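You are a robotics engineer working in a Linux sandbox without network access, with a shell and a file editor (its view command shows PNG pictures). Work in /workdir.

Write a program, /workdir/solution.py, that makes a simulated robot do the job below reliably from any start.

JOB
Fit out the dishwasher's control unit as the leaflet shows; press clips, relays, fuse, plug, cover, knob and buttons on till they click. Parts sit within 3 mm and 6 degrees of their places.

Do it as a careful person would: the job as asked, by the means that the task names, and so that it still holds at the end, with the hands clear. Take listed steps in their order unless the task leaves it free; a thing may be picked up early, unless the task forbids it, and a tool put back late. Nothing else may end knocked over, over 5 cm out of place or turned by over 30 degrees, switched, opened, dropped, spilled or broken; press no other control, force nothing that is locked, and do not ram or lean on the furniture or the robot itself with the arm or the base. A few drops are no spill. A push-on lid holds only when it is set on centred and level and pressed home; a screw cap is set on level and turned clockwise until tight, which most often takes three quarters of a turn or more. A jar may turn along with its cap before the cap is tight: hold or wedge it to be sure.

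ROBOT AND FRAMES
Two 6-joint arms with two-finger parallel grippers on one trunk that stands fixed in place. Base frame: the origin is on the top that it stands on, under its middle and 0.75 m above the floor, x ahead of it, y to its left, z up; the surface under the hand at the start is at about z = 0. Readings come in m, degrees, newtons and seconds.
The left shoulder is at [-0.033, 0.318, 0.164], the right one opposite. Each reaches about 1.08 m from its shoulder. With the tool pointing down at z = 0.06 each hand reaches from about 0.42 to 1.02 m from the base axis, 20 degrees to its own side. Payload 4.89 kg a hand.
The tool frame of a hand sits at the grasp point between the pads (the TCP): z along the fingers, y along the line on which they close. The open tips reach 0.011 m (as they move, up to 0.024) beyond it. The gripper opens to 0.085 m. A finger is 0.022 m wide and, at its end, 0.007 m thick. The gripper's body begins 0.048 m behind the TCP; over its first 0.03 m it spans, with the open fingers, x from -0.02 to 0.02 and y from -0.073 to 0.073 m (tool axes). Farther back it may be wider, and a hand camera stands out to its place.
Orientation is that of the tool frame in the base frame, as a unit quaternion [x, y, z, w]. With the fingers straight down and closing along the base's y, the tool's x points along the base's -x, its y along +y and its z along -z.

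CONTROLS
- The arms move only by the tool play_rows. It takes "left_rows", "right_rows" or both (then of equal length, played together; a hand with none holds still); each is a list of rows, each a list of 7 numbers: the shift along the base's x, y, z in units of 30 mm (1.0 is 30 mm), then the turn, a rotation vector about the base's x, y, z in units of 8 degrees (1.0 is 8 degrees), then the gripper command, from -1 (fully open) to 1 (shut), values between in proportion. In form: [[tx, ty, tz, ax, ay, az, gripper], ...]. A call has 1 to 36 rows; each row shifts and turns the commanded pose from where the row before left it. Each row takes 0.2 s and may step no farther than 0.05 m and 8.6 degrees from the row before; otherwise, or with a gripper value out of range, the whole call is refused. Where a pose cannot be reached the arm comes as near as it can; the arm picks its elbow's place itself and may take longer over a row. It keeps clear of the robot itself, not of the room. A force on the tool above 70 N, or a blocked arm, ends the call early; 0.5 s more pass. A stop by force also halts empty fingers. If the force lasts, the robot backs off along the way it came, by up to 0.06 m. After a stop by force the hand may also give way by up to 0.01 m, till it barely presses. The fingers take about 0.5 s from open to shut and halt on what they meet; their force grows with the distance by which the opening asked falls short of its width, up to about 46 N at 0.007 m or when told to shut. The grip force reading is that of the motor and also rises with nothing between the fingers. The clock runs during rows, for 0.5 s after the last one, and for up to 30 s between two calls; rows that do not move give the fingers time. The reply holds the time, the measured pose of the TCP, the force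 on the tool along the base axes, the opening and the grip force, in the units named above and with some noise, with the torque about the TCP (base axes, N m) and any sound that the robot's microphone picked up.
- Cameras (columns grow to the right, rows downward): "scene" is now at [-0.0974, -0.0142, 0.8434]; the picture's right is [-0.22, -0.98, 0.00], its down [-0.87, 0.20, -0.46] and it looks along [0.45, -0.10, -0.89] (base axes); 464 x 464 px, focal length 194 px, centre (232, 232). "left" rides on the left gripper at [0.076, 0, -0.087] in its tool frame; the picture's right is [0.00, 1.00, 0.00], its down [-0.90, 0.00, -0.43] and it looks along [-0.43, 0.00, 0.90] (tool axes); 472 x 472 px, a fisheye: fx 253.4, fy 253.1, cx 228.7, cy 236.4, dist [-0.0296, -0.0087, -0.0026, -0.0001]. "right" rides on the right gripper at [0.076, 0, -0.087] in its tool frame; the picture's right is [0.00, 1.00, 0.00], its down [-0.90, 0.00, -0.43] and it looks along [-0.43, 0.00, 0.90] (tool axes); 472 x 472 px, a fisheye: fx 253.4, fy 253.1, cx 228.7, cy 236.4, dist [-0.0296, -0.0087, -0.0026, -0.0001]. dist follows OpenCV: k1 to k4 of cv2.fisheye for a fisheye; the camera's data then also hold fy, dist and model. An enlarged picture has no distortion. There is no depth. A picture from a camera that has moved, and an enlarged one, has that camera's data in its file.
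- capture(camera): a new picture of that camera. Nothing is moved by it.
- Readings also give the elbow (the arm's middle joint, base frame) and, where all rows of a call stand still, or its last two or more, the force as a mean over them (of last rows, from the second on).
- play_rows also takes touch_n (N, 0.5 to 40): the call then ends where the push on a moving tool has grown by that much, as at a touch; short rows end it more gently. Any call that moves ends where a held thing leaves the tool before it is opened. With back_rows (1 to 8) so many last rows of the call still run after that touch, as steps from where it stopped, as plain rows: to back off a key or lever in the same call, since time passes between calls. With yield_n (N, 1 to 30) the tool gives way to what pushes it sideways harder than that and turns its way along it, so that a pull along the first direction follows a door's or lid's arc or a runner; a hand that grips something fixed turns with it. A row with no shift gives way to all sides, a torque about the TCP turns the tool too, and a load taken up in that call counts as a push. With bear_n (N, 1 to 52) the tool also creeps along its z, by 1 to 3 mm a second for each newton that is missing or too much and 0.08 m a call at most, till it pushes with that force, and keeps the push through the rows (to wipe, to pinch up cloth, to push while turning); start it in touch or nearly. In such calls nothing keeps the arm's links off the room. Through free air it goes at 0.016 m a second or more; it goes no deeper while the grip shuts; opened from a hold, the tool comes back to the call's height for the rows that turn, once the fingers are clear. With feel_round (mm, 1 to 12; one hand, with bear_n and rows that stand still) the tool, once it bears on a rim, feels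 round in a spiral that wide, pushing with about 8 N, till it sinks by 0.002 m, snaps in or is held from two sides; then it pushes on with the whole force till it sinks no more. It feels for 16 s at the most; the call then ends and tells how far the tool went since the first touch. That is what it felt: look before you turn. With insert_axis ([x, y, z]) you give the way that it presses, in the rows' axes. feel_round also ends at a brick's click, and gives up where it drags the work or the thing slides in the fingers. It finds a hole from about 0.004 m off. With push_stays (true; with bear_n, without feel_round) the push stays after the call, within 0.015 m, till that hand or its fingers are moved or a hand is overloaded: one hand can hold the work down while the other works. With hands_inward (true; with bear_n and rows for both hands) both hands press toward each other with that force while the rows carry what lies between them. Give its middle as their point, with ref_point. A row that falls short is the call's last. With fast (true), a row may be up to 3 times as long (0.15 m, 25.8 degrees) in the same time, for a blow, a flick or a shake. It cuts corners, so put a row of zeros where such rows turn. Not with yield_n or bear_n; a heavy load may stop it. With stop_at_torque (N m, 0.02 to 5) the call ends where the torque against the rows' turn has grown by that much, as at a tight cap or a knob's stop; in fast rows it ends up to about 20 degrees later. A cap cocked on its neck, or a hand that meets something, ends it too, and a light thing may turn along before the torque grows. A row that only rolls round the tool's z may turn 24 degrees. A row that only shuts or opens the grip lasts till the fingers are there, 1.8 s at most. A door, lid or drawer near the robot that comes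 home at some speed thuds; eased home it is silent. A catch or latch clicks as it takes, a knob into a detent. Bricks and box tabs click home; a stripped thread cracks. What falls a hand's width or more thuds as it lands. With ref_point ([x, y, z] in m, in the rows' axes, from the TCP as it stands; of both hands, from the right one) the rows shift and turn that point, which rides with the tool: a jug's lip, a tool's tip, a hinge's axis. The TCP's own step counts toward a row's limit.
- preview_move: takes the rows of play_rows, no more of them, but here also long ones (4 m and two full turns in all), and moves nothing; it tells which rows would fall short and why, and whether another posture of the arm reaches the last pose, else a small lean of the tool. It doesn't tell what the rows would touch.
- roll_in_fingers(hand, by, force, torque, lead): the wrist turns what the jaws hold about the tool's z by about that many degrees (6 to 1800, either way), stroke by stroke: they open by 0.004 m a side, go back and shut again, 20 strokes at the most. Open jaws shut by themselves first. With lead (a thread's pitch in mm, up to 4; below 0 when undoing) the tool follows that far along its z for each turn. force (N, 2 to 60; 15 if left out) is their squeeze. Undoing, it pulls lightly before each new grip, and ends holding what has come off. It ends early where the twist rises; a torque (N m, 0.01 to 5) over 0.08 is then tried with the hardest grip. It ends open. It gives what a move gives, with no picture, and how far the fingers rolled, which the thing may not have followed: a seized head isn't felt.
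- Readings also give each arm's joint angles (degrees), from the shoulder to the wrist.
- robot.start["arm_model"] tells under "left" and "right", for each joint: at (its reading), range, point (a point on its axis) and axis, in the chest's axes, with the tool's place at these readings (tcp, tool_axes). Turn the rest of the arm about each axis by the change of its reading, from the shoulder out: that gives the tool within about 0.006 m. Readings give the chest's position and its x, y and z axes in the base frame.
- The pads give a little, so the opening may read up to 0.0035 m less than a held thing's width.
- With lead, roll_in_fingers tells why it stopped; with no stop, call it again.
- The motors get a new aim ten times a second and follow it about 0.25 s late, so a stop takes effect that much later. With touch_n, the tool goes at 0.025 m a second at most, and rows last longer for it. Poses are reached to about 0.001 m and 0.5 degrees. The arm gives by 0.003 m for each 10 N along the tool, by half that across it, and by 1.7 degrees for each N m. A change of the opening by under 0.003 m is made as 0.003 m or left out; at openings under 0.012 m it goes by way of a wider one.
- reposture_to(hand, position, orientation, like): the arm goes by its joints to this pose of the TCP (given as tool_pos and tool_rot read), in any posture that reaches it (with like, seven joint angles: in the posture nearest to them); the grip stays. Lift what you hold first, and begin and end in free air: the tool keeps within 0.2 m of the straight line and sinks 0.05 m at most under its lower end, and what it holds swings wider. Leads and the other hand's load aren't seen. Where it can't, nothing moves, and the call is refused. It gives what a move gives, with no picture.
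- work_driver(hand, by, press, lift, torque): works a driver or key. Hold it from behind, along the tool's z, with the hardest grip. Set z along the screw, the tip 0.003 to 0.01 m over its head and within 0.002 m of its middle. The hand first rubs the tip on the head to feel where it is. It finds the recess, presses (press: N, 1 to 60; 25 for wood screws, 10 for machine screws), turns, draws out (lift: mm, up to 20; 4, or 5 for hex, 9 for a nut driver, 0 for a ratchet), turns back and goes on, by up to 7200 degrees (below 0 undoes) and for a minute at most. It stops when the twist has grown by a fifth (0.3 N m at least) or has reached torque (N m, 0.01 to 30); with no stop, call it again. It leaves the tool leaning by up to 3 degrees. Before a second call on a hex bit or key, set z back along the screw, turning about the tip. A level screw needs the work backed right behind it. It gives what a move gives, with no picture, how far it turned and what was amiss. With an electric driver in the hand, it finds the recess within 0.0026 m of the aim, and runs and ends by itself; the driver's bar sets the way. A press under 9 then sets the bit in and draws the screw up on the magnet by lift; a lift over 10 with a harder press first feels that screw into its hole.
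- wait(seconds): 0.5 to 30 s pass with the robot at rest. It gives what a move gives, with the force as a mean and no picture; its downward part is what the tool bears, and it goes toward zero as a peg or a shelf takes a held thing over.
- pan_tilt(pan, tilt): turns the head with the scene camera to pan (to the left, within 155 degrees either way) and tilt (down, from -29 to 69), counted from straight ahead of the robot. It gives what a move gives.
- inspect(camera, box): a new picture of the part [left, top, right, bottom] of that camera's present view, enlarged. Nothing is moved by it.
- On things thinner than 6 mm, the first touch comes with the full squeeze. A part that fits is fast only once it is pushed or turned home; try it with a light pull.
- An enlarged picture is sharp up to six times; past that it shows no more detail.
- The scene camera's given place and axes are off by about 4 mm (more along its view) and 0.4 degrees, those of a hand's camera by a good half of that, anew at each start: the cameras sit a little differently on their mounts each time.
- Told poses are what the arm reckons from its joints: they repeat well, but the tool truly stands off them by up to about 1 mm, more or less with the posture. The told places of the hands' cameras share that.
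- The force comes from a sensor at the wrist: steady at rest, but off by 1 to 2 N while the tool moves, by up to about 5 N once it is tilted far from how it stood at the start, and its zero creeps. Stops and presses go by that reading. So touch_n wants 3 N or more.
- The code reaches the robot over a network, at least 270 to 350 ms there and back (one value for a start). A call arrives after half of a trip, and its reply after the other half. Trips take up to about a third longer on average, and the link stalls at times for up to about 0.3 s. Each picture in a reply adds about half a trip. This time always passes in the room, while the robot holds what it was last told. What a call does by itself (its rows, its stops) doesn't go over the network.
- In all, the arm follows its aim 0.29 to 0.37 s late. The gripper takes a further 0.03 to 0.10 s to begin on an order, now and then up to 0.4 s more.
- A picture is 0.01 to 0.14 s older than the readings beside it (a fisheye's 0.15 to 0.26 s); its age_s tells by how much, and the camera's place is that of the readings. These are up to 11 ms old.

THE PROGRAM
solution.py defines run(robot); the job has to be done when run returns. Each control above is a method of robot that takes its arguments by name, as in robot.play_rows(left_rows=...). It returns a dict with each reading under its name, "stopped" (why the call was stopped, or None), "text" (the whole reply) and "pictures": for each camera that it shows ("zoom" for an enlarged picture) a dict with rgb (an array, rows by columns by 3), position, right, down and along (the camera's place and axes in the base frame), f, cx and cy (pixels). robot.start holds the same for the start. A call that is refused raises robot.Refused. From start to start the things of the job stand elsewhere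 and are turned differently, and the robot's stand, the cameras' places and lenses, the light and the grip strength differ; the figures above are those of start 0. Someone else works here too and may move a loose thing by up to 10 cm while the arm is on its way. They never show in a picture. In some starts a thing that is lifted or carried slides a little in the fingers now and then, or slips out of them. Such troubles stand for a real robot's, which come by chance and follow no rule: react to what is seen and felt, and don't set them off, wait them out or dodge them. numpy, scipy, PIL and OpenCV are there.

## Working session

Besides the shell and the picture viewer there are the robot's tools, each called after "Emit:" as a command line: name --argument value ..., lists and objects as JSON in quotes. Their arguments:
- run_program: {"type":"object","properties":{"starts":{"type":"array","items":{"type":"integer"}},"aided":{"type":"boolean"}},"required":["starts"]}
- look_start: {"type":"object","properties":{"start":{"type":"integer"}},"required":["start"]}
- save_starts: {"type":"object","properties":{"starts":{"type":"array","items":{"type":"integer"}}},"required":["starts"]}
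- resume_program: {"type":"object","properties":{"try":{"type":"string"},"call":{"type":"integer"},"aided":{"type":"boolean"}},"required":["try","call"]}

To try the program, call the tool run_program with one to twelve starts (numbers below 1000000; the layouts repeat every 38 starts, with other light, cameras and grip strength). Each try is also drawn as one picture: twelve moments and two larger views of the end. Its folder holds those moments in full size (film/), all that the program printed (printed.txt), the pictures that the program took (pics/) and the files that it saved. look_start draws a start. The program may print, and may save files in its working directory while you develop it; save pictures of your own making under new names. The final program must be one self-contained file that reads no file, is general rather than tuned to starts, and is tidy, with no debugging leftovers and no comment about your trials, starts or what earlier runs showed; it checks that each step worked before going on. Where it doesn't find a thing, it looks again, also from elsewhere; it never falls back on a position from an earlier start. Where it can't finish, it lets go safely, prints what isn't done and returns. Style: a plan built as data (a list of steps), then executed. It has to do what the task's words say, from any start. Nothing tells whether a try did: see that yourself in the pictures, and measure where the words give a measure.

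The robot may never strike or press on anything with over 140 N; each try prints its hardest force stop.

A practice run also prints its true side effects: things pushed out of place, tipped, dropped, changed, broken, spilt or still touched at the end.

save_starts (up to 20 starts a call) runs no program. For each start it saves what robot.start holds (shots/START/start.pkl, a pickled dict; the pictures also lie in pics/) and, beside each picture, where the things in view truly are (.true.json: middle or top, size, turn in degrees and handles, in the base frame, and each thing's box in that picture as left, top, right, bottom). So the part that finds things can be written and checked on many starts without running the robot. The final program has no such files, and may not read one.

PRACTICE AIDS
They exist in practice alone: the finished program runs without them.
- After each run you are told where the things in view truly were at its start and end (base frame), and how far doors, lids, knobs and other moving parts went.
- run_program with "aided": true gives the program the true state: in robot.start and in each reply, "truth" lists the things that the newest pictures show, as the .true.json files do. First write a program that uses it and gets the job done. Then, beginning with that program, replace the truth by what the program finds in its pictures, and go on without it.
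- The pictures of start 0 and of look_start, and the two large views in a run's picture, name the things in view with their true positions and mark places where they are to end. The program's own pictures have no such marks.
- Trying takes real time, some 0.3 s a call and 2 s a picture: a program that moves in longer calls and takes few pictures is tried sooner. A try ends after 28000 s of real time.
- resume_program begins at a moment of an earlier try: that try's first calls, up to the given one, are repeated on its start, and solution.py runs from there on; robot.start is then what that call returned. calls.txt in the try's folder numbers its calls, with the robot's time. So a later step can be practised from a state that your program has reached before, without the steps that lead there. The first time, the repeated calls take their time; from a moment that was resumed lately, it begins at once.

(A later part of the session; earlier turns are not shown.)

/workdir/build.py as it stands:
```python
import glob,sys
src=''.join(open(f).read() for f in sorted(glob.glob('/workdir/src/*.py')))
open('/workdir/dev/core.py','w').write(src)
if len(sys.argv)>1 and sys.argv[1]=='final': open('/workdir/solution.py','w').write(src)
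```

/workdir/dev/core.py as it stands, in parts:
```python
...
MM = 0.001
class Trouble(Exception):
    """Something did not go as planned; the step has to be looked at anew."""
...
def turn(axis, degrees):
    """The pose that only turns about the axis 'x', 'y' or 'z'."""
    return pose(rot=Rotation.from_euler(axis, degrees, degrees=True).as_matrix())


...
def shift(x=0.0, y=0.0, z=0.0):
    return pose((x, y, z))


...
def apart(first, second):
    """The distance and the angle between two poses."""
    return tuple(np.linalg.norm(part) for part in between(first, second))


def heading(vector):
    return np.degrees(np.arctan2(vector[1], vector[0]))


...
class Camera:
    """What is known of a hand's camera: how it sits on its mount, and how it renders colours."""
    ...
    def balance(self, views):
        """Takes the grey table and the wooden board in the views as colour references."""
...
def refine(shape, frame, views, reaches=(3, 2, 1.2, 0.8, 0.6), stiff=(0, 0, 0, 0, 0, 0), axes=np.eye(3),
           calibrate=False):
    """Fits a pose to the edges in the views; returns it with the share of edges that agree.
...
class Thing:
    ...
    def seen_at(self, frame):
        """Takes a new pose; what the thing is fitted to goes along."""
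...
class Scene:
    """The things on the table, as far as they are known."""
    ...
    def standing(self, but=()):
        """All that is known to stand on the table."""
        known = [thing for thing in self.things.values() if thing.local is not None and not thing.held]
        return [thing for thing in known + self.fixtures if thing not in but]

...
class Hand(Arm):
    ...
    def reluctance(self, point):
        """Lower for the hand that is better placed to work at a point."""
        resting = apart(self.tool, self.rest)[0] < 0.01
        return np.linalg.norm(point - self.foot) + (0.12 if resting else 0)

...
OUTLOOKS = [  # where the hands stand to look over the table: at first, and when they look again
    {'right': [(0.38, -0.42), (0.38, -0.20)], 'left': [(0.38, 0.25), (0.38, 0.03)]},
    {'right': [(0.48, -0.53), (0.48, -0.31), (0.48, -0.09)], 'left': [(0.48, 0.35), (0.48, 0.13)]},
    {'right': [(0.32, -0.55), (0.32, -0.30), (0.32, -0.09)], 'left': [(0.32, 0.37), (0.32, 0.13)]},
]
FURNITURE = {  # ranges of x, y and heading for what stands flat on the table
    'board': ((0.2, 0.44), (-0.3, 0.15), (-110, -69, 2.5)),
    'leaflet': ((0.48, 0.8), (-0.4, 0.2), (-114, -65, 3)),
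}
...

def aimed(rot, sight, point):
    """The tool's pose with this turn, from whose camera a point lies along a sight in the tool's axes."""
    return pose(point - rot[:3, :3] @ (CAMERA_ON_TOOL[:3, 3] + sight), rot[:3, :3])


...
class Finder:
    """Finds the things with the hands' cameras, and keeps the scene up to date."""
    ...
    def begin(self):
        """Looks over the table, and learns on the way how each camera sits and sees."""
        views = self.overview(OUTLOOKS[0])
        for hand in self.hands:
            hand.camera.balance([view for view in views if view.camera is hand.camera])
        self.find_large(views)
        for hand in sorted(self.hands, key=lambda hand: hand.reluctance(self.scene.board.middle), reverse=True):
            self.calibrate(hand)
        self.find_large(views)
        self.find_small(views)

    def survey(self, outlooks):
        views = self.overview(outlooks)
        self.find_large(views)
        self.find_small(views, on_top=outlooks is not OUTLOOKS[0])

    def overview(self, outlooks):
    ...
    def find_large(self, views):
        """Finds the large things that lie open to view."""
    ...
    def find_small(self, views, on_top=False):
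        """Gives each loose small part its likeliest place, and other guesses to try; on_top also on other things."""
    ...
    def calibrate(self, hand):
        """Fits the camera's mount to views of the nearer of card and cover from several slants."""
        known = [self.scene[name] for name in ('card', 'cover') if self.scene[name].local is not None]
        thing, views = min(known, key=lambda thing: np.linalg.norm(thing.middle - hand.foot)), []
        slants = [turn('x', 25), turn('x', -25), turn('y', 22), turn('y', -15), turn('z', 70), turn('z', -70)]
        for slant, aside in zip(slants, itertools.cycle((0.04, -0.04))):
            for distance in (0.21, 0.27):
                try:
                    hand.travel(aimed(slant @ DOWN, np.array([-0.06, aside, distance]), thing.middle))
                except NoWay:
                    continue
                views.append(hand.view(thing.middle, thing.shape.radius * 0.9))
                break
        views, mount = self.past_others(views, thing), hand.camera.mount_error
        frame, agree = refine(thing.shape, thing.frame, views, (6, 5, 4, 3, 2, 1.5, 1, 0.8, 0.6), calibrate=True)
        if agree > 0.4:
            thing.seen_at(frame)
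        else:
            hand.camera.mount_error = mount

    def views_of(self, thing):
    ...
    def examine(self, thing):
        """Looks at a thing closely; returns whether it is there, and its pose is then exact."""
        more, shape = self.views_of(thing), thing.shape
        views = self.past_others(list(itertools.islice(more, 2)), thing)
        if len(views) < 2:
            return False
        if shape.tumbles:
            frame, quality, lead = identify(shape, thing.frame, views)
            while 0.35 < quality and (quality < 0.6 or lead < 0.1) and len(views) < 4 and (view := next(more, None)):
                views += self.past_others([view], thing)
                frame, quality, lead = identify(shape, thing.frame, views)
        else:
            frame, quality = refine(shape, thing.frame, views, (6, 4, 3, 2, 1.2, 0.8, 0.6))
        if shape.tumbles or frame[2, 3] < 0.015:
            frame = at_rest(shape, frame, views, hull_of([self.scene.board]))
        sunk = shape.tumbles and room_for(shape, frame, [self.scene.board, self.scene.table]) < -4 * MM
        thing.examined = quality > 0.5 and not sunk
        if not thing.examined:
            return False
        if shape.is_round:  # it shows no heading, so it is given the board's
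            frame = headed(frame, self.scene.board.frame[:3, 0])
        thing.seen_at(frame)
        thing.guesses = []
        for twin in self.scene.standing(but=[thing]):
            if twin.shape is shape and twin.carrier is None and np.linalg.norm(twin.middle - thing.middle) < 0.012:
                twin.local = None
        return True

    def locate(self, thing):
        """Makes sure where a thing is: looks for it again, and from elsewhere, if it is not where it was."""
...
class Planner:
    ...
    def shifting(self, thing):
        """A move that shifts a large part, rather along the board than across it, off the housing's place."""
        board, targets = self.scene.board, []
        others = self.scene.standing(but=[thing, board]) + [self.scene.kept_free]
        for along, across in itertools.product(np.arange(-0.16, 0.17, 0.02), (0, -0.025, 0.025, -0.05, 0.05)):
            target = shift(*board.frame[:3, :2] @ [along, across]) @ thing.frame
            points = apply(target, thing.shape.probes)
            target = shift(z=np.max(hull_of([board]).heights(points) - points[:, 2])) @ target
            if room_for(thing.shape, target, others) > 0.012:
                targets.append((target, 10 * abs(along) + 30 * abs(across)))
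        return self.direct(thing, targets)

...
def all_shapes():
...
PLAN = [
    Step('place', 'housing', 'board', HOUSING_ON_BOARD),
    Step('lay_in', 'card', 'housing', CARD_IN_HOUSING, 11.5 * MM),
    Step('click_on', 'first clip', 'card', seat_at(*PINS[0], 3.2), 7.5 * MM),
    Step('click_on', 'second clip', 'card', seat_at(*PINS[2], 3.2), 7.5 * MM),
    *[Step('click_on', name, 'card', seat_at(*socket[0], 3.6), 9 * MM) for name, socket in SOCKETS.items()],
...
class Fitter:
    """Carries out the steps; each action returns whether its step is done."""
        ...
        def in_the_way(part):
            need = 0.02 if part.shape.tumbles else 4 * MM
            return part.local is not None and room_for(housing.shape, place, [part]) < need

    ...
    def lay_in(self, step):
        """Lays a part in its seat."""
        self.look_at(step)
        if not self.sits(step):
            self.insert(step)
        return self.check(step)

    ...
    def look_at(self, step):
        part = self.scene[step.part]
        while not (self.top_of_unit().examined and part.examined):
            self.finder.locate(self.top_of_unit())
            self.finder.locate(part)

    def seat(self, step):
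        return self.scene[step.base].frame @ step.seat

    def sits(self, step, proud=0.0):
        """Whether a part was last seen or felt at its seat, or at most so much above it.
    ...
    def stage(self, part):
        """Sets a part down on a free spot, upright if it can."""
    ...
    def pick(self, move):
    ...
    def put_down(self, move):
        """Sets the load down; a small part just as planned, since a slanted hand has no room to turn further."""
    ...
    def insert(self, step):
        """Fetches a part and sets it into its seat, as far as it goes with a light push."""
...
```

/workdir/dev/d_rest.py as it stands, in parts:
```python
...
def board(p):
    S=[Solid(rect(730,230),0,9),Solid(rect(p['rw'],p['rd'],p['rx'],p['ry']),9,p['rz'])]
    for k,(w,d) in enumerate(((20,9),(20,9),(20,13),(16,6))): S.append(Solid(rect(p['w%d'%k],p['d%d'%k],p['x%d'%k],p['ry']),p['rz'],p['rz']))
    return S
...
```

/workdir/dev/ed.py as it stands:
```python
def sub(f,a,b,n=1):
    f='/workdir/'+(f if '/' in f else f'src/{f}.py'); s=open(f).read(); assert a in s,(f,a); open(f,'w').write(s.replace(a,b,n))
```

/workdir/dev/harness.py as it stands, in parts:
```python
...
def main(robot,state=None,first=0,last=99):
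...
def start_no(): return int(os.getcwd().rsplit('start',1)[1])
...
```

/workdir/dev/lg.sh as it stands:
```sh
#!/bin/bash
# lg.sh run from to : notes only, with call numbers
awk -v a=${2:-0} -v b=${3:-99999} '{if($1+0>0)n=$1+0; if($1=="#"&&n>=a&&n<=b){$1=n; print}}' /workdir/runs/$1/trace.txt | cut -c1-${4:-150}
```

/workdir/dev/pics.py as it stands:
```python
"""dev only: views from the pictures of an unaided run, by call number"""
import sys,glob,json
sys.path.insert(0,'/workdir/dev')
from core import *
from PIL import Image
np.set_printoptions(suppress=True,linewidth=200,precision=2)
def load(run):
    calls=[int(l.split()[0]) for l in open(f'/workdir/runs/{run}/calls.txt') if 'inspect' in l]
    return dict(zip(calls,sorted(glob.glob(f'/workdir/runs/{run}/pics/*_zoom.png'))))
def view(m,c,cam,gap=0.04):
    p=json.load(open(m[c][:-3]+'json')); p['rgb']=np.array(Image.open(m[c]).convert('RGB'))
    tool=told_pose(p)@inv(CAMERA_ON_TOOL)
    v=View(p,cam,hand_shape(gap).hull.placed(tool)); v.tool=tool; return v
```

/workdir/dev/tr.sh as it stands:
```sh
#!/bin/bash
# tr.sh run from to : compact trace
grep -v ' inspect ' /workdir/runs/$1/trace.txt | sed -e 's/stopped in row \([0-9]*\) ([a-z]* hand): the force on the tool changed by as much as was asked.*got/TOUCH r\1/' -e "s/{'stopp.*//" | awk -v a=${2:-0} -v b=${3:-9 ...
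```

```bash
cd /workdir && python - <<'E'
import sys; sys.path.insert(0,'dev')
from ed import sub
sub('i_finder','''        """Looks over the table, and learns on the way how each camera sits and sees."""
        views = self.overview(OUTLOOKS[0])
        for hand in self.hands:
            hand.camera.balance([view for view in views if view.camera is hand.camera])
        self.find_large(views)
        for hand in sorted(self.hands, key=lambda hand: hand.reluctance(self.scene.board.middle), reverse=True):
            self.calibrate(hand)
        self.find_large(views)
        self.find_small(views)
''','''        """Looks over the table, and learns on the way how each camera sits and sees; looks anew if that fails."""
        views, waiting = self.overview(OUTLOOKS[0]), self.hands[::-1]
        for hand in self.hands:
            hand.camera.balance([view for view in views if view.camera is hand.camera])
        for outlooks in OUTLOOKS + [None]:
            self.find_large(views)
            if self.scene.board.local is not None:
                waiting = [hand for hand in waiting if not self.calibrate(hand)]
            if not waiting:
                break
            if outlooks is None:
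                raise Trouble('the things on the table cannot be made out')
            views = self.overview(outlooks)
        self.find_large(views)
        self.find_small(views)
''')
sub('i_finder','''        """Fits the camera's mount to views of the nearer of card and cover from several slants."""
        known = [self.scene[name] for name in ('card', 'cover') if self.scene[name].local is not None]
''','''        """Fits the camera's mount to slanted views of the nearer of card and cover; returns whether that worked."""
        known = [self.scene[name] for name in ('card', 'cover') if self.scene[name].local is not None]
        if not known:
            return False
''')
sub('i_finder',"slants = [turn('x', 25), turn('x', -25), turn('y', 22), turn('y', -15), turn('z', 70), turn('z', -70)]",
 "slants = [turn('z', 70), turn('z', -70), turn('x', 25), turn('x', -25), turn('y', 22), turn('y', -15)]")
sub('i_finder','''        if agree > 0.4:
            thing.seen_at(frame)
        else:
            hand.camera.mount_error = mount
''','''        if agree < 0.5 or len(views) < 3:
            hand.camera.mount_error = mount
            return False
        thing.seen_at(frame)
        return True
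''')
sub('i_finder','''            frame, quality = refine(shape, thing.frame, views, (6, 4, 3, 2, 1.2, 0.8, 0.6))
''','''            fits = [refine(shape, thing.frame @ nudge, views, (6, 4, 3, 2, 1.2, 0.8, 0.6)) for nudge in NUDGES]
            frame, quality = max(fits, key=lambda fit: fit[1])
''')
sub('i_finder','''

def aimed(''','''NUDGES = [shift(x * MM, y * MM) for x, y in ((0, 0), (4, 0), (-4, 0), (0, 4), (0, -4))]  # a fit may take a wrong edge


def aimed(''')
sub('j_planner','''        board, targets = self.scene.board, []
        others = self.scene.standing(but=[thing, board]) + [self.scene.kept_free]
        for along, across in itertools.product(np.arange(-0.16, 0.17, 0.02), (0, -0.025, 0.025, -0.05, 0.05)):
            target = shift(*board.frame[:3, :2] @ [along, across]) @ thing.frame
''','''        board, targets = self.scene.board, []
        others = self.scene.standing(but=[thing, board]) + [self.scene.kept_free, self.scene.clutter]
        level = shift(*thing.frame[:3, 3]) @ turn('z', heading(thing.frame[:3, 0]))
        for along, across in itertools.product(np.arange(-0.28, 0.29, 0.02), (0, -0.025, 0.025, -0.05, 0.05)):
            target = shift(*board.frame[:3, :2] @ [along, across]) @ level
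''')
sub('k_job','''        """Lays a part in its seat."""
        self.look_at(step)
        if not self.sits(step):
            self.insert(step)
''','''        """Lays a part in its seat. If it lies amiss and hides the seat, it is first taken off."""
        part = self.scene[step.part]
        self.look_at(step)
        if not self.sits(step):
            if apart(part.frame, self.seat(step))[0] < 0.04 and (move := self.planner.shifting(part)):
                self.scene[step.base].examined = False
                self.pick(move)
                self.put_down(move)
            self.insert(step)
''')
E
grep -n "NUDGES" -B3 -A4 src/i_finder.py | head -30; python build.py; awk 'length>120' dev/core.py
cat > /tmp/c.py <<'E'
import sys; sys.path.insert(0,'/workdir/dev')
from pics import *
import core
rf=core.refine; out={}
def r2(shape,*a,**k):
    r=rf(shape,*a,**k); out[shape]=max(out.get(shape,0),r[1]); return r
core.refine=r2
for run in sys.argv[1:]:
    m=load(run); cs=list(m); R,L=Camera(),Camera()
    views=[view(m,c,R if i<4 else L,.085) for i,c in enumerate(cs[:8])]
    R.balance(views[:4]); L.balance(views[4:])
    sc=Scene(all_shapes()); F=Finder(sc,[]); F.find_large(views)
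    print(run,{n:round(float(out[t.shape]),2) for n,t in sc.things.items() if t.shape in out},flush=True)
E
cd dev; (python /tmp/c.py 037_start{154,155,157,158,161} > /tmp/o1 2>&1 & python /tmp/c.py 037_start{164,168,172,178,187} > /tmp/o2 2>&1; wait); cat /tmp/o1 /tmp/o2
```

```text
13-}
14-ANYWHERE = ((0.06, 0.6), (-0.66, 0.5), (0, 360, 10))
15-SIGHTS = np.array([[0.014, 0.055, 0.172], [-0.051, -0.055, 0.172], [-0.051, 0.055, 0.172], [0.014, -0.055, 0.172]])
16:NUDGES = [shift(x * MM, y * MM) for x, y in ((0, 0), (4, 0), (-4, 0), (0, 4), (0, -4))]  # a fit may take a wrong edge
17-
18-
19-def aimed(rot, sight, point):
20-    """The tool's pose with this turn, from whose camera a point lies along a sight in the tool's axes."""
--
178-                views += self.past_others([view], thing)
179-                frame, quality, lead = identify(shape, thing.frame, views)
180-        else:
181:            fits = [refine(shape, thing.frame @ nudge, views, (6, 4, 3, 2, 1.2, 0.8, 0.6)) for nudge in NUDGES]
182-            frame, quality = max(fits, key=lambda fit: fit[1])
183-        if shape.tumbles or frame[2, 3] < 0.015:
184-            frame = at_rest(shape, frame, views, hull_of([self.scene.board]))
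185-        sunk = shape.tumbles and room_for(shape, frame, [self.scene.board, self.scene.table]) < -4 * MM
037_start154 {'board': 0.78, 'leaflet': 0.89, 'housing': 1.11, 'card': 0.85, 'cover': 0.98}
037_start155 {'board': 0.64, 'leaflet': 0.89, 'housing': 0.88, 'card': 0.84, 'cover': 0.92}
037_start157 {'board': 0.78, 'leaflet': 0.81, 'housing': 1.12, 'card': 0.87, 'cover': 0.84}
037_start158 {'board': 0.75, 'leaflet': 0.75, 'housing': 1.03, 'card': 0.87, 'cover': 0.96}
037_start161 {'board': 0.74, 'leaflet': 0.77, 'housing': 1.07, 'card': 0.88, 'cover': 0.91}
037_start164 {'board': 0.68, 'leaflet': 0.87, 'housing': 0.9, 'card': 0.82, 'cover': 0.96}
037_start168 {'board': 0.76, 'leaflet': 0.78, 'housing': 0.83, 'card': 0.82, 'cover': 0.96}
037_start172 {'board': 0.54, 'leaflet': 0.69, 'housing': 1.05, 'card': 0.87, 'cover': 0.93}
037_start178 {'board': 0.66, 'leaflet': 0.58, 'housing': 0.92, 'card': 0.83, 'cover': 0.9}
037_start187 {'board': 0.56, 'leaflet': 0.58, 'housing': 0.85, 'card': 0.83, 'cover': 0.91}
```

```bash
cd /workdir && python - <<'E'
import sys; sys.path.insert(0,'dev')
from ed import sub
sub('i_finder',"            if self.scene.board.local is not None:\n                waiting","            if all(self.scene[name].local is not None for name in FURNITURE):\n                waiting")
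E
python build.py
cat > solution.py <<'E'
import sys; sys.path.insert(0,'/workdir/dev')
from harness import *
def run(robot):
    k=start_no()
    if k in (2,3,6):   # first card insertion is aimed wrong
        ins=Fitter.bring_over; once=[{2:(4,0),3:(0,-4),6:(-9,6)}[k]]
        def bo(F,hand,target,**kw):
            ins(F,hand,target,**kw)
            if hand.load.name=='card' and once and target[2,3]>0.02:
                d=once.pop(); h=F.scene['housing']; h.local=shift(d[0]*MM,d[1]*MM)@h.local; core.print('INJECT housing belief off',d)
        Fitter.bring_over=bo
    if k in (7,):      # the card is believed elsewhere at the first calibration
        cal=Finder.calibrate; once=[1]
        def c(F,hand):
            if once: once.pop(); t=F.scene['card']; t.local=shift(0.03,0.05)@t.local; core.print('INJECT card belief off')
            return cal(F,hand)
        Finder.calibrate=c
    main(robot,last=3)
E
cd dev && timeout 300 python dry.py "[0,1,13]" 0
```

```text
0 OK  21 10s  
1 OK  21 7s  
13 OK  22 11s  
```

Emit:
run_program --starts '[178,2,3,6,7]' --aided true

```text
start 178: the program ran to its end; ended at 305 s after 156 calls; force stops 0; side effects: none; picture: runs/038_start178/film.png
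truly, at the start (base frame, m): control housing middle [0.196, -0.043, 0.025], turned 173.0 degrees; circuit card middle [0.221, 0.144, 0.044], turned -160.0 degrees; white clip middle [0.385, -0.33, 0.016], turned -90.0 degrees; white clip middle [0.434, -0.343, 0.007], turned -19.0 degrees; blue relay middle [0.406, 0.233, 0.018], turned -56.0 degrees; blue relay middle [0.424, 0.098, 0.018], turned 44.0 degrees; orange relay middle [0.441, -0.114, 0.015], turned 28.0 degrees; fuse middle [0.452, -0.014, 0.007], turned 62.0 degrees; coding plug middle [0.385, -0.078, 0.023], turned -90.0 degrees; control cover middle [0.268, -0.325, 0.036], turned -90.0 degrees; program knob middle [0.385, -0.16, 0.019], turned -90.0 degrees; green button middle [0.385, -0.23, 0.017], turned -90.0 degrees; red button middle [0.441, -0.183, 0.008], turned -135.0 degrees; control unit leaflet middle [0.602, -0.101, 0.133], turned -85.0 degrees; teal napkin middle [0.419, -0.556, 0.019], its own corners [[0.491, -0.564, 0.002], [0.465, -0.637, 0.001], [0.424, -0.586, 0.049], [0.442, -0.472, 0.001]], 26% lying open; control unit parts board middle [0.31, -0.08, 0.009], turned -90.0 degrees
truly, at the end (base frame, m): control housing middle [0.268, -0.07, 0.028], turned -90.0 degrees; circuit card middle [0.268, -0.087, 0.051], turned -90.0 degrees; white clip middle [0.225, -0.012, 0.034], turned -90.0 degrees; white clip middle [0.434, -0.343, 0.007], turned -19.0 degrees; blue relay middle [0.406, 0.233, 0.018], turned -56.0 degrees; blue relay middle [0.424, 0.098, 0.018], turned 44.0 degrees; orange relay middle [0.441, -0.114, 0.015], turned 28.0 degrees; fuse middle [0.452, -0.014, 0.007], turned 62.0 degrees; coding plug middle [0.385, -0.078, 0.023], turned -90.0 degrees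; control cover middle [0.268, -0.325, 0.036], turned -90.0 degrees; program knob middle [0.385, -0.16, 0.019], turned -90.0 degrees; green button middle [0.385, -0.23, 0.017], turned -90.0 degrees; red button middle [0.441, -0.183, 0.008], turned -135.0 degrees; teal napkin middle [0.419, -0.556, 0.019], its own corners [[0.491, -0.564, 0.002], [0.465, -0.637, 0.001], [0.424, -0.586, 0.049], [0.442, -0.472, 0.001]], 26% lying open; green shorts middle [0.502, 0.429, 0.031], its own corners (two of the hem, then the upper outer ends) [[0.543, 0.475, 0.001], [0.436, 0.455, 0.001], [0.424, 0.444, 0.034], [0.499, 0.534, 0.002]], the middle of its top edge [0.422, 0.394, 0.057], 22% lying open
END first clip True cpu40 rss 302

start 2: the program ran to its end; ended at 397 s after 217 calls; force stops 0; side effects: none; picture: runs/038_start2/film.png
truly, at the start (base frame, m): control housing middle [0.22, -0.07, 0.026], turned 28.0 degrees; circuit card middle [0.262, 0.136, 0.042], turned 8.0 degrees; white clip middle [0.357, -0.418, 0.016], turned -19.0 degrees; white clip middle [0.399, -0.433, 0.016], turned -7.0 degrees; blue relay middle [0.385, 0.12, 0.025], turned -90.0 degrees; blue relay middle [0.471, 0.059, 0.009], turned 12.0 degrees; orange relay middle [0.417, -0.166, 0.02], turned -83.0 degrees; fuse middle [0.465, 0.013, 0.007], turned -86.0 degrees; coding plug middle [0.385, -0.128, 0.023], turned -90.0 degrees; control cover middle [0.268, -0.375, 0.036], turned -90.0 degrees; program knob middle [0.385, -0.21, 0.019], turned -90.0 degrees; green button middle [0.385, -0.28, 0.017], turned -90.0 degrees; red button middle [0.44, -0.111, 0.008], turned 16.0 degrees; teal napkin middle [0.419, -0.606, 0.019], its own corners [[0.491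, -0.614, 0.002], [0.465, -0.687, 0.001], [0.424, -0.636, 0.049], [0.442, -0.522, 0.001]], 26% lying open; control unit parts board middle [0.31, -0.13, 0.009], turned -90.0 degrees; control unit leaflet middle [0.578, -0.24, 0.133], turned -86.0 degrees
truly, at the end (base frame, m): control housing middle [0.268, -0.12, 0.028], turned -90.0 degrees; circuit card middle [0.267, -0.138, 0.051], turned -90.0 degrees; white clip middle [0.357, -0.418, 0.016], turned -19.0 degrees; white clip middle [0.223, -0.063, 0.034], turned -6.0 degrees; blue relay middle [0.385, 0.12, 0.025], turned -90.0 degrees; blue relay middle [0.471, 0.059, 0.009], turned 12.0 degrees; orange relay middle [0.417, -0.166, 0.02], turned -83.0 degrees; fuse middle [0.465, 0.013, 0.007], turned -86.0 degrees; coding plug middle [0.385, -0.128, 0.023], turned -90.0 degrees; control cover middle [0.268, -0.375, 0.036], turned -90.0 degrees; program knob middle [0.385, -0.21, 0.019], turned -90.0 degrees; green button middle [0.385, -0.28, 0.017], turned -90.0 degrees; red button middle [0.44, -0.111, 0.008], turned 16.0 degrees; teal napkin middle [0.419, -0.606, 0.019], its own corners [[0.491, -0.614, 0.002], [0.465, -0.687, 0.001], [0.424, -0.636, 0.049], [0.442, -0.522, 0.001]], 26% lying open; green shorts middle [0.502, 0.379, 0.031], its own corners (two of the hem, then the upper outer ends) [[0.543, 0.425, 0.001], [0.436, 0.405, 0.001], [0.424, 0.394, 0.034], [0.499, 0.484, 0.002]], the middle of its top edge [0.422, 0.344, 0.057], 22% lying open
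109 INJECT housing belief off (4, 0)
END first clip True cpu46 rss 308

start 3: the program ran to its end; ended at 611 s after 323 calls; force stops 0; side effects: none; picture: runs/038_start3/film.png
truly, at the start (base frame, m): control housing middle [0.197, -0.094, 0.025], turned 173.0 degrees; circuit card middle [0.21, 0.123, 0.042], turned 133.0 degrees; white clip middle [0.412, -0.394, 0.016], turned -19.0 degrees; white clip middle [0.367, -0.406, 0.016], turned 96.0 degrees; blue relay middle [0.378, 0.164, 0.019], turned 172.0 degrees; blue relay middle [0.453, 0.071, 0.009], turned 42.0 degrees; orange relay middle [0.454, -0.122, 0.011], turned -83.0 degrees; fuse middle [0.343, -0.232, 0.016], turned 79.0 degrees; coding plug middle [0.385, -0.128, 0.023], turned -90.0 degrees; control cover middle [0.268, -0.375, 0.036], turned -90.0 degrees; program knob middle [0.385, -0.21, 0.019], turned -90.0 degrees; green button middle [0.385, -0.28, 0.017], turned -90.0 degrees; red button middle [0.454, -0.247, 0.008], turned 6.0 degrees; control unit leaflet middle [0.618, -0.131, 0.133], turned -89.0 degrees; teal napkin middle [0.419, -0.606, 0.019], its own corners [[0.491, -0.614, 0.002], [0.465, -0.687, 0.001], [0.424, -0.636, 0.049], [0.442, -0.522, 0.001]], 26% lying open; control unit parts board middle [0.31, -0.13, 0.009], turned -90.0 degrees
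truly, at the end (base frame, m): control housing middle [0.268, -0.12, 0.028], turned -90.0 degrees; circuit card middle [0.269, -0.137, 0.051], turned -90.0 degrees; white clip middle [0.412, -0.394, 0.016], turned -19.0 degrees; white clip middle [0.224, -0.063, 0.034], turned 98.0 degrees; blue relay middle [0.378, 0.163, 0.018], turned 173.0 degrees; blue relay middle [0.453, 0.071, 0.009], turned 42.0 degrees; orange relay middle [0.454, -0.122, 0.011], turned -83.0 degrees; fuse middle [0.395, -0.209, 0.022], turned -30.0 degrees; coding plug middle [0.385, -0.128, 0.023], turned -90.0 degrees; control cover middle [0.268, -0.375, 0.036], turned -90.0 degrees; program knob middle [0.386, -0.34, 0.019], turned -46.0 degrees; green button middle [0.385, -0.28, 0.017], turned -90.0 degrees; red button middle [0.454, -0.247, 0.008], turned 6.0 degrees; teal napkin middle [0.419, -0.606, 0.019], its own corners [[0.491, -0.614, 0.002], [0.465, -0.687, 0.001], [0.424, -0.636, 0.049], [0.442, -0.522, 0.001]], 26% lying open; green shorts middle [0.502, 0.379, 0.031], its own corners (two of the hem, then the upper outer ends) [[0.543, 0.425, 0.001], [0.436, 0.405, 0.001], [0.424, 0.394, 0.034], [0.499, 0.484, 0.002]], the middle of its top edge [0.422, 0.344, 0.057], 22% lying open
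140 housing: something is in the way
214 INJECT housing belief off (0, -4)
END first clip True cpu73 rss 300

start 6: the program ran to its end; ended at 418 s after 221 calls; force stops 0; side effects: none; picture: runs/038_start6/film.png
truly, at the start (base frame, m): control housing middle [0.222, -0.07, 0.028], turned 85.0 degrees; circuit card middle [0.215, 0.171, 0.042], turned 169.0 degrees; white clip middle [0.35, -0.383, 0.016], turned -94.0 degrees; white clip middle [0.351, -0.437, 0.016], turned -35.0 degrees; blue relay middle [0.341, 0.112, 0.018], turned -176.0 degrees; blue relay middle [0.327, 0.057, 0.018], turned 151.0 degrees; orange relay middle [0.469, 0.075, 0.011], turned 73.0 degrees; fuse middle [0.464, -0.059, 0.007], turned 25.0 degrees; coding plug middle [0.377, -0.131, 0.023], turned -90.0 degrees; control cover middle [0.261, -0.379, 0.036], turned -90.0 degrees; program knob middle [0.378, -0.213, 0.019], turned -90.0 degrees; green button middle [0.378, -0.283, 0.017], turned -90.0 degrees; red button middle [0.459, -0.224, 0.008], turned -71.0 degrees; control unit leaflet middle [0.602, -0.208, 0.133], turned -89.0 degrees; teal napkin middle [0.419, -0.606, 0.019], its own corners [[0.491, -0.614, 0.002], [0.465, -0.687, 0.001], [0.424, -0.636, 0.049], [0.442, -0.522, 0.001]], 26% lying open; control unit parts board middle [0.302, -0.134, 0.009], turned -90.0 degrees
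truly, at the end (base frame, m): control housing middle [0.259, -0.123, 0.028], turned -90.0 degrees; circuit card middle [0.259, -0.14, 0.051], turned -90.0 degrees; white clip middle [0.391, -0.439, 0.016], turned -97.0 degrees; white clip middle [0.215, -0.066, 0.034], turned -42.0 degrees; blue relay middle [0.341, 0.112, 0.018], turned -176.0 degrees; blue relay middle [0.327, 0.057, 0.018], turned 151.0 degrees; orange relay middle [0.469, 0.075, 0.011], turned 73.0 degrees; fuse middle [0.464, -0.059, 0.007], turned 25.0 degrees; coding plug middle [0.377, -0.131, 0.023], turned -90.0 degrees; control cover middle [0.261, -0.379, 0.036], turned -90.0 degrees; program knob middle [0.378, -0.213, 0.019], turned -90.0 degrees; green button middle [0.378, -0.283, 0.017], turned -90.0 degrees; red button middle [0.459, -0.224, 0.008], turned -71.0 degrees; teal napkin middle [0.419, -0.606, 0.019], its own corners [[0.491, -0.614, 0.002], [0.465, -0.687, 0.001], [0.424, -0.636, 0.049], [0.442, -0.522, 0.001]], 26% lying open; green shorts middle [0.502, 0.379, 0.031], its own corners (two of the hem, then the upper outer ends) [[0.543, 0.425, 0.001], [0.436, 0.405, 0.001], [0.424, 0.394, 0.034], [0.499, 0.484, 0.002]], the middle of its top edge [0.422, 0.344, 0.057], 22% lying open
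115 INJECT housing belief off (-9, 6)
116 card: the card does not find its way into its seat
END first clip True cpu59 rss 309

start 7: the program ran to its end; ended at 321 s after 170 calls; force stops 0; side effects: none; picture: runs/038_start7/film.png
truly, at the start (base frame, m): control housing middle [0.266, -0.119, 0.028], turned -90.0 degrees; circuit card middle [0.223, 0.102, 0.044], turned 89.0 degrees; white clip middle [0.422, -0.418, 0.016], turned -95.0 degrees; white clip middle [0.414, -0.387, 0.016], turned 130.0 degrees; blue relay middle [0.347, 0.147, 0.018], turned 95.0 degrees; blue relay middle [0.471, 0.042, 0.009], turned 143.0 degrees; orange relay middle [0.454, -0.225, 0.011], turned -14.0 degrees; fuse middle [0.454, -0.101, 0.007], turned -59.0 degrees; coding plug middle [0.383, -0.127, 0.023], turned -90.0 degrees; control cover middle [0.266, -0.374, 0.036], turned -90.0 degrees; program knob middle [0.383, -0.209, 0.019], turned -90.0 degrees; green button middle [0.383, -0.279, 0.017], turned -90.0 degrees; red button middle [0.439, -0.328, 0.008], turned 125.0 degrees; control unit leaflet middle [0.612, -0.144, 0.133], turned -90.0 degrees; control unit parts board middle [0.308, -0.129, 0.009], turned -90.0 degrees; teal napkin middle [0.419, -0.606, 0.019], its own corners [[0.491, -0.614, 0.002], [0.465, -0.687, 0.001], [0.424, -0.636, 0.049], [0.442, -0.522, 0.001]], 26% lying open
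truly, at the end (base frame, m): control housing middle [0.265, -0.119, 0.028], turned -90.0 degrees; circuit card middle [0.266, -0.136, 0.051], turned -90.0 degrees; white clip middle [0.422, -0.418, 0.016], turned -95.0 degrees; white clip middle [0.221, -0.062, 0.034], turned 132.0 degrees; blue relay middle [0.347, 0.147, 0.018], turned 95.0 degrees; blue relay middle [0.471, 0.042, 0.009], turned 143.0 degrees; orange relay middle [0.454, -0.225, 0.011], turned -14.0 degrees; fuse middle [0.454, -0.101, 0.007], turned -59.0 degrees; coding plug middle [0.383, -0.127, 0.023], turned -90.0 degrees; control cover middle [0.266, -0.374, 0.036], turned -90.0 degrees; program knob middle [0.383, -0.209, 0.019], turned -90.0 degrees; green button middle [0.383, -0.279, 0.017], turned -90.0 degrees; red button middle [0.439, -0.328, 0.008], turned 125.0 degrees; teal napkin middle [0.419, -0.606, 0.019], its own corners [[0.491, -0.614, 0.002], [0.465, -0.687, 0.001], [0.424, -0.636, 0.049], [0.442, -0.522, 0.001]], 26% lying open; green shorts middle [0.502, 0.379, 0.031], its own corners (two of the hem, then the upper outer ends) [[0.543, 0.425, 0.001], [0.436, 0.405, 0.001], [0.424, 0.394, 0.034], [0.499, 0.484, 0.002]], the middle of its top edge [0.422, 0.344, 0.057], 22% lying open
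20 INJECT card belief off
END first clip True cpu46 rss 318
```

```bash
cd /workdir && cp dev/final_037.py solution.py; grep -H '# calib' runs/038*/trace.txt | cut -c1-140; dev/lg.sh 038_start3 0 300 130; dev/tr.sh 038_start3 108 122 150; echo; dev/lg.sh 038_start6 100 200 130
```

```text
runs/038_start178/trace.txt:# calib left 0.73 [-0.94 -4.12  2.27] [0.08 0.22 0.15]
runs/038_start178/trace.txt:# calib right 0.83 [-1.24  3.1   2.56] [ 0.1  -0.23 -0.08]
runs/038_start2/trace.txt:# calib left 0.79 [-2.26  1.13 -4.98] [-0.16  0.05 -0.08]
runs/038_start2/trace.txt:# calib right 0.83 [-2.04  3.54  3.21] [ 0.17  0.02 -0.26]
runs/038_start3/trace.txt:# calib left 0.76 [-0.54  0.08  4.17] [-0.4   0.16 -0.22]
runs/038_start3/trace.txt:# calib right 0.85 [-0.26  0.61 -1.38] [-0.11  0.   -0.04]
runs/038_start6/trace.txt:# calib left 0.66 [ 4.85 -1.8   1.14] [-0.21 -0.    0.  ]
runs/038_start6/trace.txt:# calib right 0.79 [-0.6   4.05 -1.37] [-0.16  0.11  0.15]
runs/038_start7/trace.txt:# calib left 0.18 [0. 0. 0.] [0. 0. 0.]
runs/038_start7/trace.txt:# calib right 0.86 [-1.54  3.17 -0.9 ] [ 0.02 -0.03 -0.08]
runs/038_start7/trace.txt:# calib left 0.81 [-2.3  -0.84 -4.08] [-0.04  0.07  0.01]
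44 calib left 0.76 [-0.54 0.08 4.17] [-0.4 0.16 -0.22]
70 calib right 0.85 [-0.26 0.61 -1.38] [-0.11 0. -0.04]
70 SAVED s0
76 examine housing 2 0.85 err[0.4, 0.5, -0.7] lean2/2 yaw173/173.0
82 examine fuse 2 [0.89 0.4 ] err[-0.4, 0.7, -0.5] lean90/90 yaw79/79.0
88 examine knob FAILED [0.06 0. ] err[48.6, -64.4, -2.1] lean5/0 yaw-2/-76.0
88 move r fuse w24 o31 lean 40>50 up0 to [ 395. -210. 9.] 0.3s
94 confirm fuse 0.91 err[-0.5, 0.6, -0.5] lean90/90 yaw79/79.0
95 short -0.1
100 short 0.4
102 move r housing w6 o20 lean 2>0 up0 to [ 268. -120. 9.] 0.1s
108 confirm housing 0.99 err[0.4, 0.6, -0.8] lean2/2 yaw173/173.0
109 short -0.3
115 grip [-0.1 0.5 1.2] [-0.1 -0.2 -0.2] err[-0.1, -0.3, -0.8] lean0/0 yaw-90/-90.0
116 short 16.3
120 short 0.5
140 TROUBLE housing: something is in the way
148 examine housing 2 0.85 err[-0.4, 1.0, -0.6] lean2/2 yaw173/173.0
154 examine knob 2 [0.76 0.26] err[-0.4, -0.3, -0.0] lean0/0 yaw-90/-76.0
160 examine plug 2 [0.92 0.4 ] err[0.1, -0.0, -0.3] lean0/0 yaw-90/-90.0
160 move r knob w32 o46 lean 0>0 up0 to [ 386. -340. 9.] 0.3s
166 confirm knob 0.78 err[-0.5, -0.3, -0.0] lean0/0 yaw-90/-76.0
167 short -0.3
173 short -0.1
175 move r housing w6 o20 lean 2>0 up0 to [ 269. -120. 9.] 0.0s
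180 confirm housing 0.97 err[-0.2, 0.9, -0.2] lean2/2 yaw173/173.0
181 short -0.7
186 grip [0.8 0.5 2.2] [-0. 0.3 0.1] err[-1.0, -0.2, -1.7] lean0/1 yaw-90/-90.0
187 short -1.9
195 examine housing 2 0.8 err[-0.1, 0.9, -0.2] lean0/0 yaw-90/-90.0
195 STEP housing True saved s1 08:57:30 cpu61
203 examine card 2 0.8 err[0.4, 0.4, 0.1] lean9/9 yaw134/133.0
203 move l card w14 o28 lean 9>0 up0 to [ 269. -136. 24.] 0.1s
208 confirm card 0.78 err[0.6, 0.2, -0.4] lean9/9 yaw134/133.0
209 short -0.3
214 grip [0. 0. 0.] [0. 0. 0.] err[0.3, 1.2, -0.6] lean0/0 yaw-90/-90.0
214 TROUBLE INJECT housing belief off (0, -4)
215 short 10.9
226 examine card 2 0.8 err[0.5, 0.0, -0.3] lean0/0 yaw-90/-90.0
232 examine housing 2 0.91 err[-0.1, 0.5, -0.2] lean0/0 yaw-90/-90.0
238 examine card 2 0.8 err[0.5, 0.1, -0.3] lean0/0 yaw-90/-90.0
238 move r card w14 o28 lean 0>0 up0 to [269. 99. 14.] 0.0s
243 confirm card 0.85 err[0.5, -0.0, -0.3] lean0/0 yaw-90/-90.0
244 short 0.2
249 grip [0. 0. 0.] [0. 0. 0.] err[-0.2, 0.3, -0.2] lean0/0 yaw-90/-90.0
250 short 2.8
258 examine housing 2 0.84 err[-0.1, 0.6, -0.2] lean0/0 yaw-90/-90.0
266 examine card 2 0.78 err[0.8, 0.5, -0.8] lean0/0 yaw-90/-90.0
266 move l card w14 o28 lean 0>0 up0 to [ 269. -136. 24.] 0.0s
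271 confirm card 0.83 err[0.7, 0.5, -0.4] lean0/0 yaw-89/-90.0
272 short -0.3
277 grip [0. 0. 0.] [0. 0. 0.] err[0.4, -0.0, -0.2] lean0/0 yaw-90/-90.0
278 short -0.2
288 examine card 2 0.83 err[0.1, -0.0, -0.6] lean0/0 yaw-90/-90.0
288 STEP card True saved s2 08:59:41 cpu70
294 examine first clip 2 [0.93 0.34] err[-0.0, -0.1, -0.0] lean0/0 yaw-90/96.0
300 examine second clip 2 [0.91 0.33] err[-0.0, 0.2, -0.0] lean0/0 yaw-90/-19.0
300 move r first clip w15 o29 lean 0>0 up0 to [226. -63. 32.] 0.6s
109 t193.3 r n14 {'touch_n': 5.0} p[188.8, -154.9, 39.3] f[0.5, 0.6, 0.1] g19.6  
#   short -0.3
110 t195.0 r n3  p[188.7, -155.0, 39.3] f[1.2, 0.1, -0.3] g5.9  
111 t197.1 r n5  p[188.3, -155.5, 90.0] f[-0.6, 0.0, -5.3] g5.9  
113 t205.9 r n36  p[301.1, -126.8, 119.6] f[-0.3, 0.2, -5.2] g5.9  
114 t209.4 r n13  p[330.5, -120.1, 92.9] f[0.2, 0.1, -5.5] g5.9  
#   grip [-0.1  0.5  1.2] [-0.1 -0.2 -0.2] err[-0.1, -0.3, -0.8] lean0/0 yaw-90/-90.0
116 t213.5 r n14 {'touch_n': 9.399999999999999} p[330.5, -120.4, 60.0] f[1.1, 0.6, -5.4] g5.9 TOUCH r12"}
#   short 16.3
118 t222.1 r n36  p[221.2, -147.1, 119.7] f[1.3, 0.5, -6.0] g5.9  
119 t225.8 r n14  p[188.4, -155.9, 89.2] f[0.7, 0.2, -5.4] g5.9  
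120 t229.7 r n14 {'touch_n': 9.399999999999999} p[188.9, -155.3, 39.8] f[-0.2, 0.4, -5.7] g5.9 TOUCH r14"}
#   short 0.5
121 t231.4 r n3  p[189.0, -153.9, 40.1] f[0.3, 0.5, 0.5] g14.0  
122 t233.3 r n5  p[188.5, -154.8, 90.1] f[1.2, 0.1, 0.2] g14.0  

104 examine card 2 0.69 err[0.2, 0.2, -0.4] lean6/6 yaw169/169.0
104 move l card w14 o28 lean 6>0 up0 to [ 259. -140. 24.] 0.0s
109 confirm card 0.68 err[0.9, -0.3, -0.6] lean6/6 yaw169/169.0
110 short -0.3
115 grip [0. 0. 0.] [0. 0. 0.] err[0.4, 1.0, -0.6] lean0/1 yaw-90/-90.0
115 TROUBLE INJECT housing belief off (-9, 6)
116 short 21.7
116 TROUBLE card: the card does not find its way into its seat
120 short -0.1
130 examine housing FAILED 0.48 err[-8.8, 5.8, -0.2] lean0/0 yaw-90/-90.0
156 examine housing 2 0.73 err[0.3, -0.1, -0.2] lean0/0 yaw-90/-90.0
164 examine card 2 0.69 err[-0.5, 0.5, -0.5] lean6/6 yaw168/168.0
164 move l card w14 o28 lean 6>0 up0 to [ 259. -140. 24.] 0.0s
169 confirm card 0.71 err[-0.8, 0.5, -0.9] lean6/6 yaw168/168.0
170 short -0.4
175 grip [0. 0. 0.] [0. 0. 0.] err[0.4, -0.4, -1.0] lean0/0 yaw-90/-90.0
176 short -0.8
186 examine card 2 0.71 err[0.3, 0.1, -0.9] lean0/0 yaw-90/-90.0
186 STEP card True saved s2 08:56:47 cpu56
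192 examine first clip 2 [0.88 0.31] err[0.6, -0.6, -0.0] lean0/0 yaw-90/-35.0
198 examine second clip 2 [0.93 0.35] err[0.3, -0.5, -0.0] lean0/0 yaw-90/-94.0
198 move r first clip w15 o29 lean 0>0 up0 to [216. -66. 32.] 0.3s
```

```bash
cd /workdir && python - <<'E'
import sys; sys.path.insert(0,'dev')
from ed import sub
sub('k_job','''        for part in filter(in_the_way, [self.scene[other.part] for other in PLAN if other is not step]):
            self.finder.locate(part)
            if in_the_way(part):
                self.stage(part)
''','''        parts = [self.scene[other.part] for other in PLAN if other is not step]
        known = [part for part in parts if part.local is not None]
        for part in filter(in_the_way, parts):
            self.finder.locate(part)
            if in_the_way(part):
                self.stage(part)
        if any(part.local is None for part in known):  # what has gone missing may now lie in the way
            self.finder.survey(OUTLOOKS[0])
            return False
''')
E
python build.py && python build.py final && awk 'length>120' solution.py | wc -l && python -m pyflakes solution.py 2>&1 | head; cp solution.py dev/final_039.py; cd dev && (timeout 500 python dry.py "range(0,19)" 0 > /tmp/o1 & timeout 500 python dry.py "range(19,38)" 0 > /tmp/o2; wait); cat /tmp/o1 /tmp/o2 | awk '{print $2}' | sort | uniq -c; grep -h -v "s  $" /tmp/o1 /tmp/o2
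```

```text
0
python3.13: No module named pyflakes
     38 OK
```

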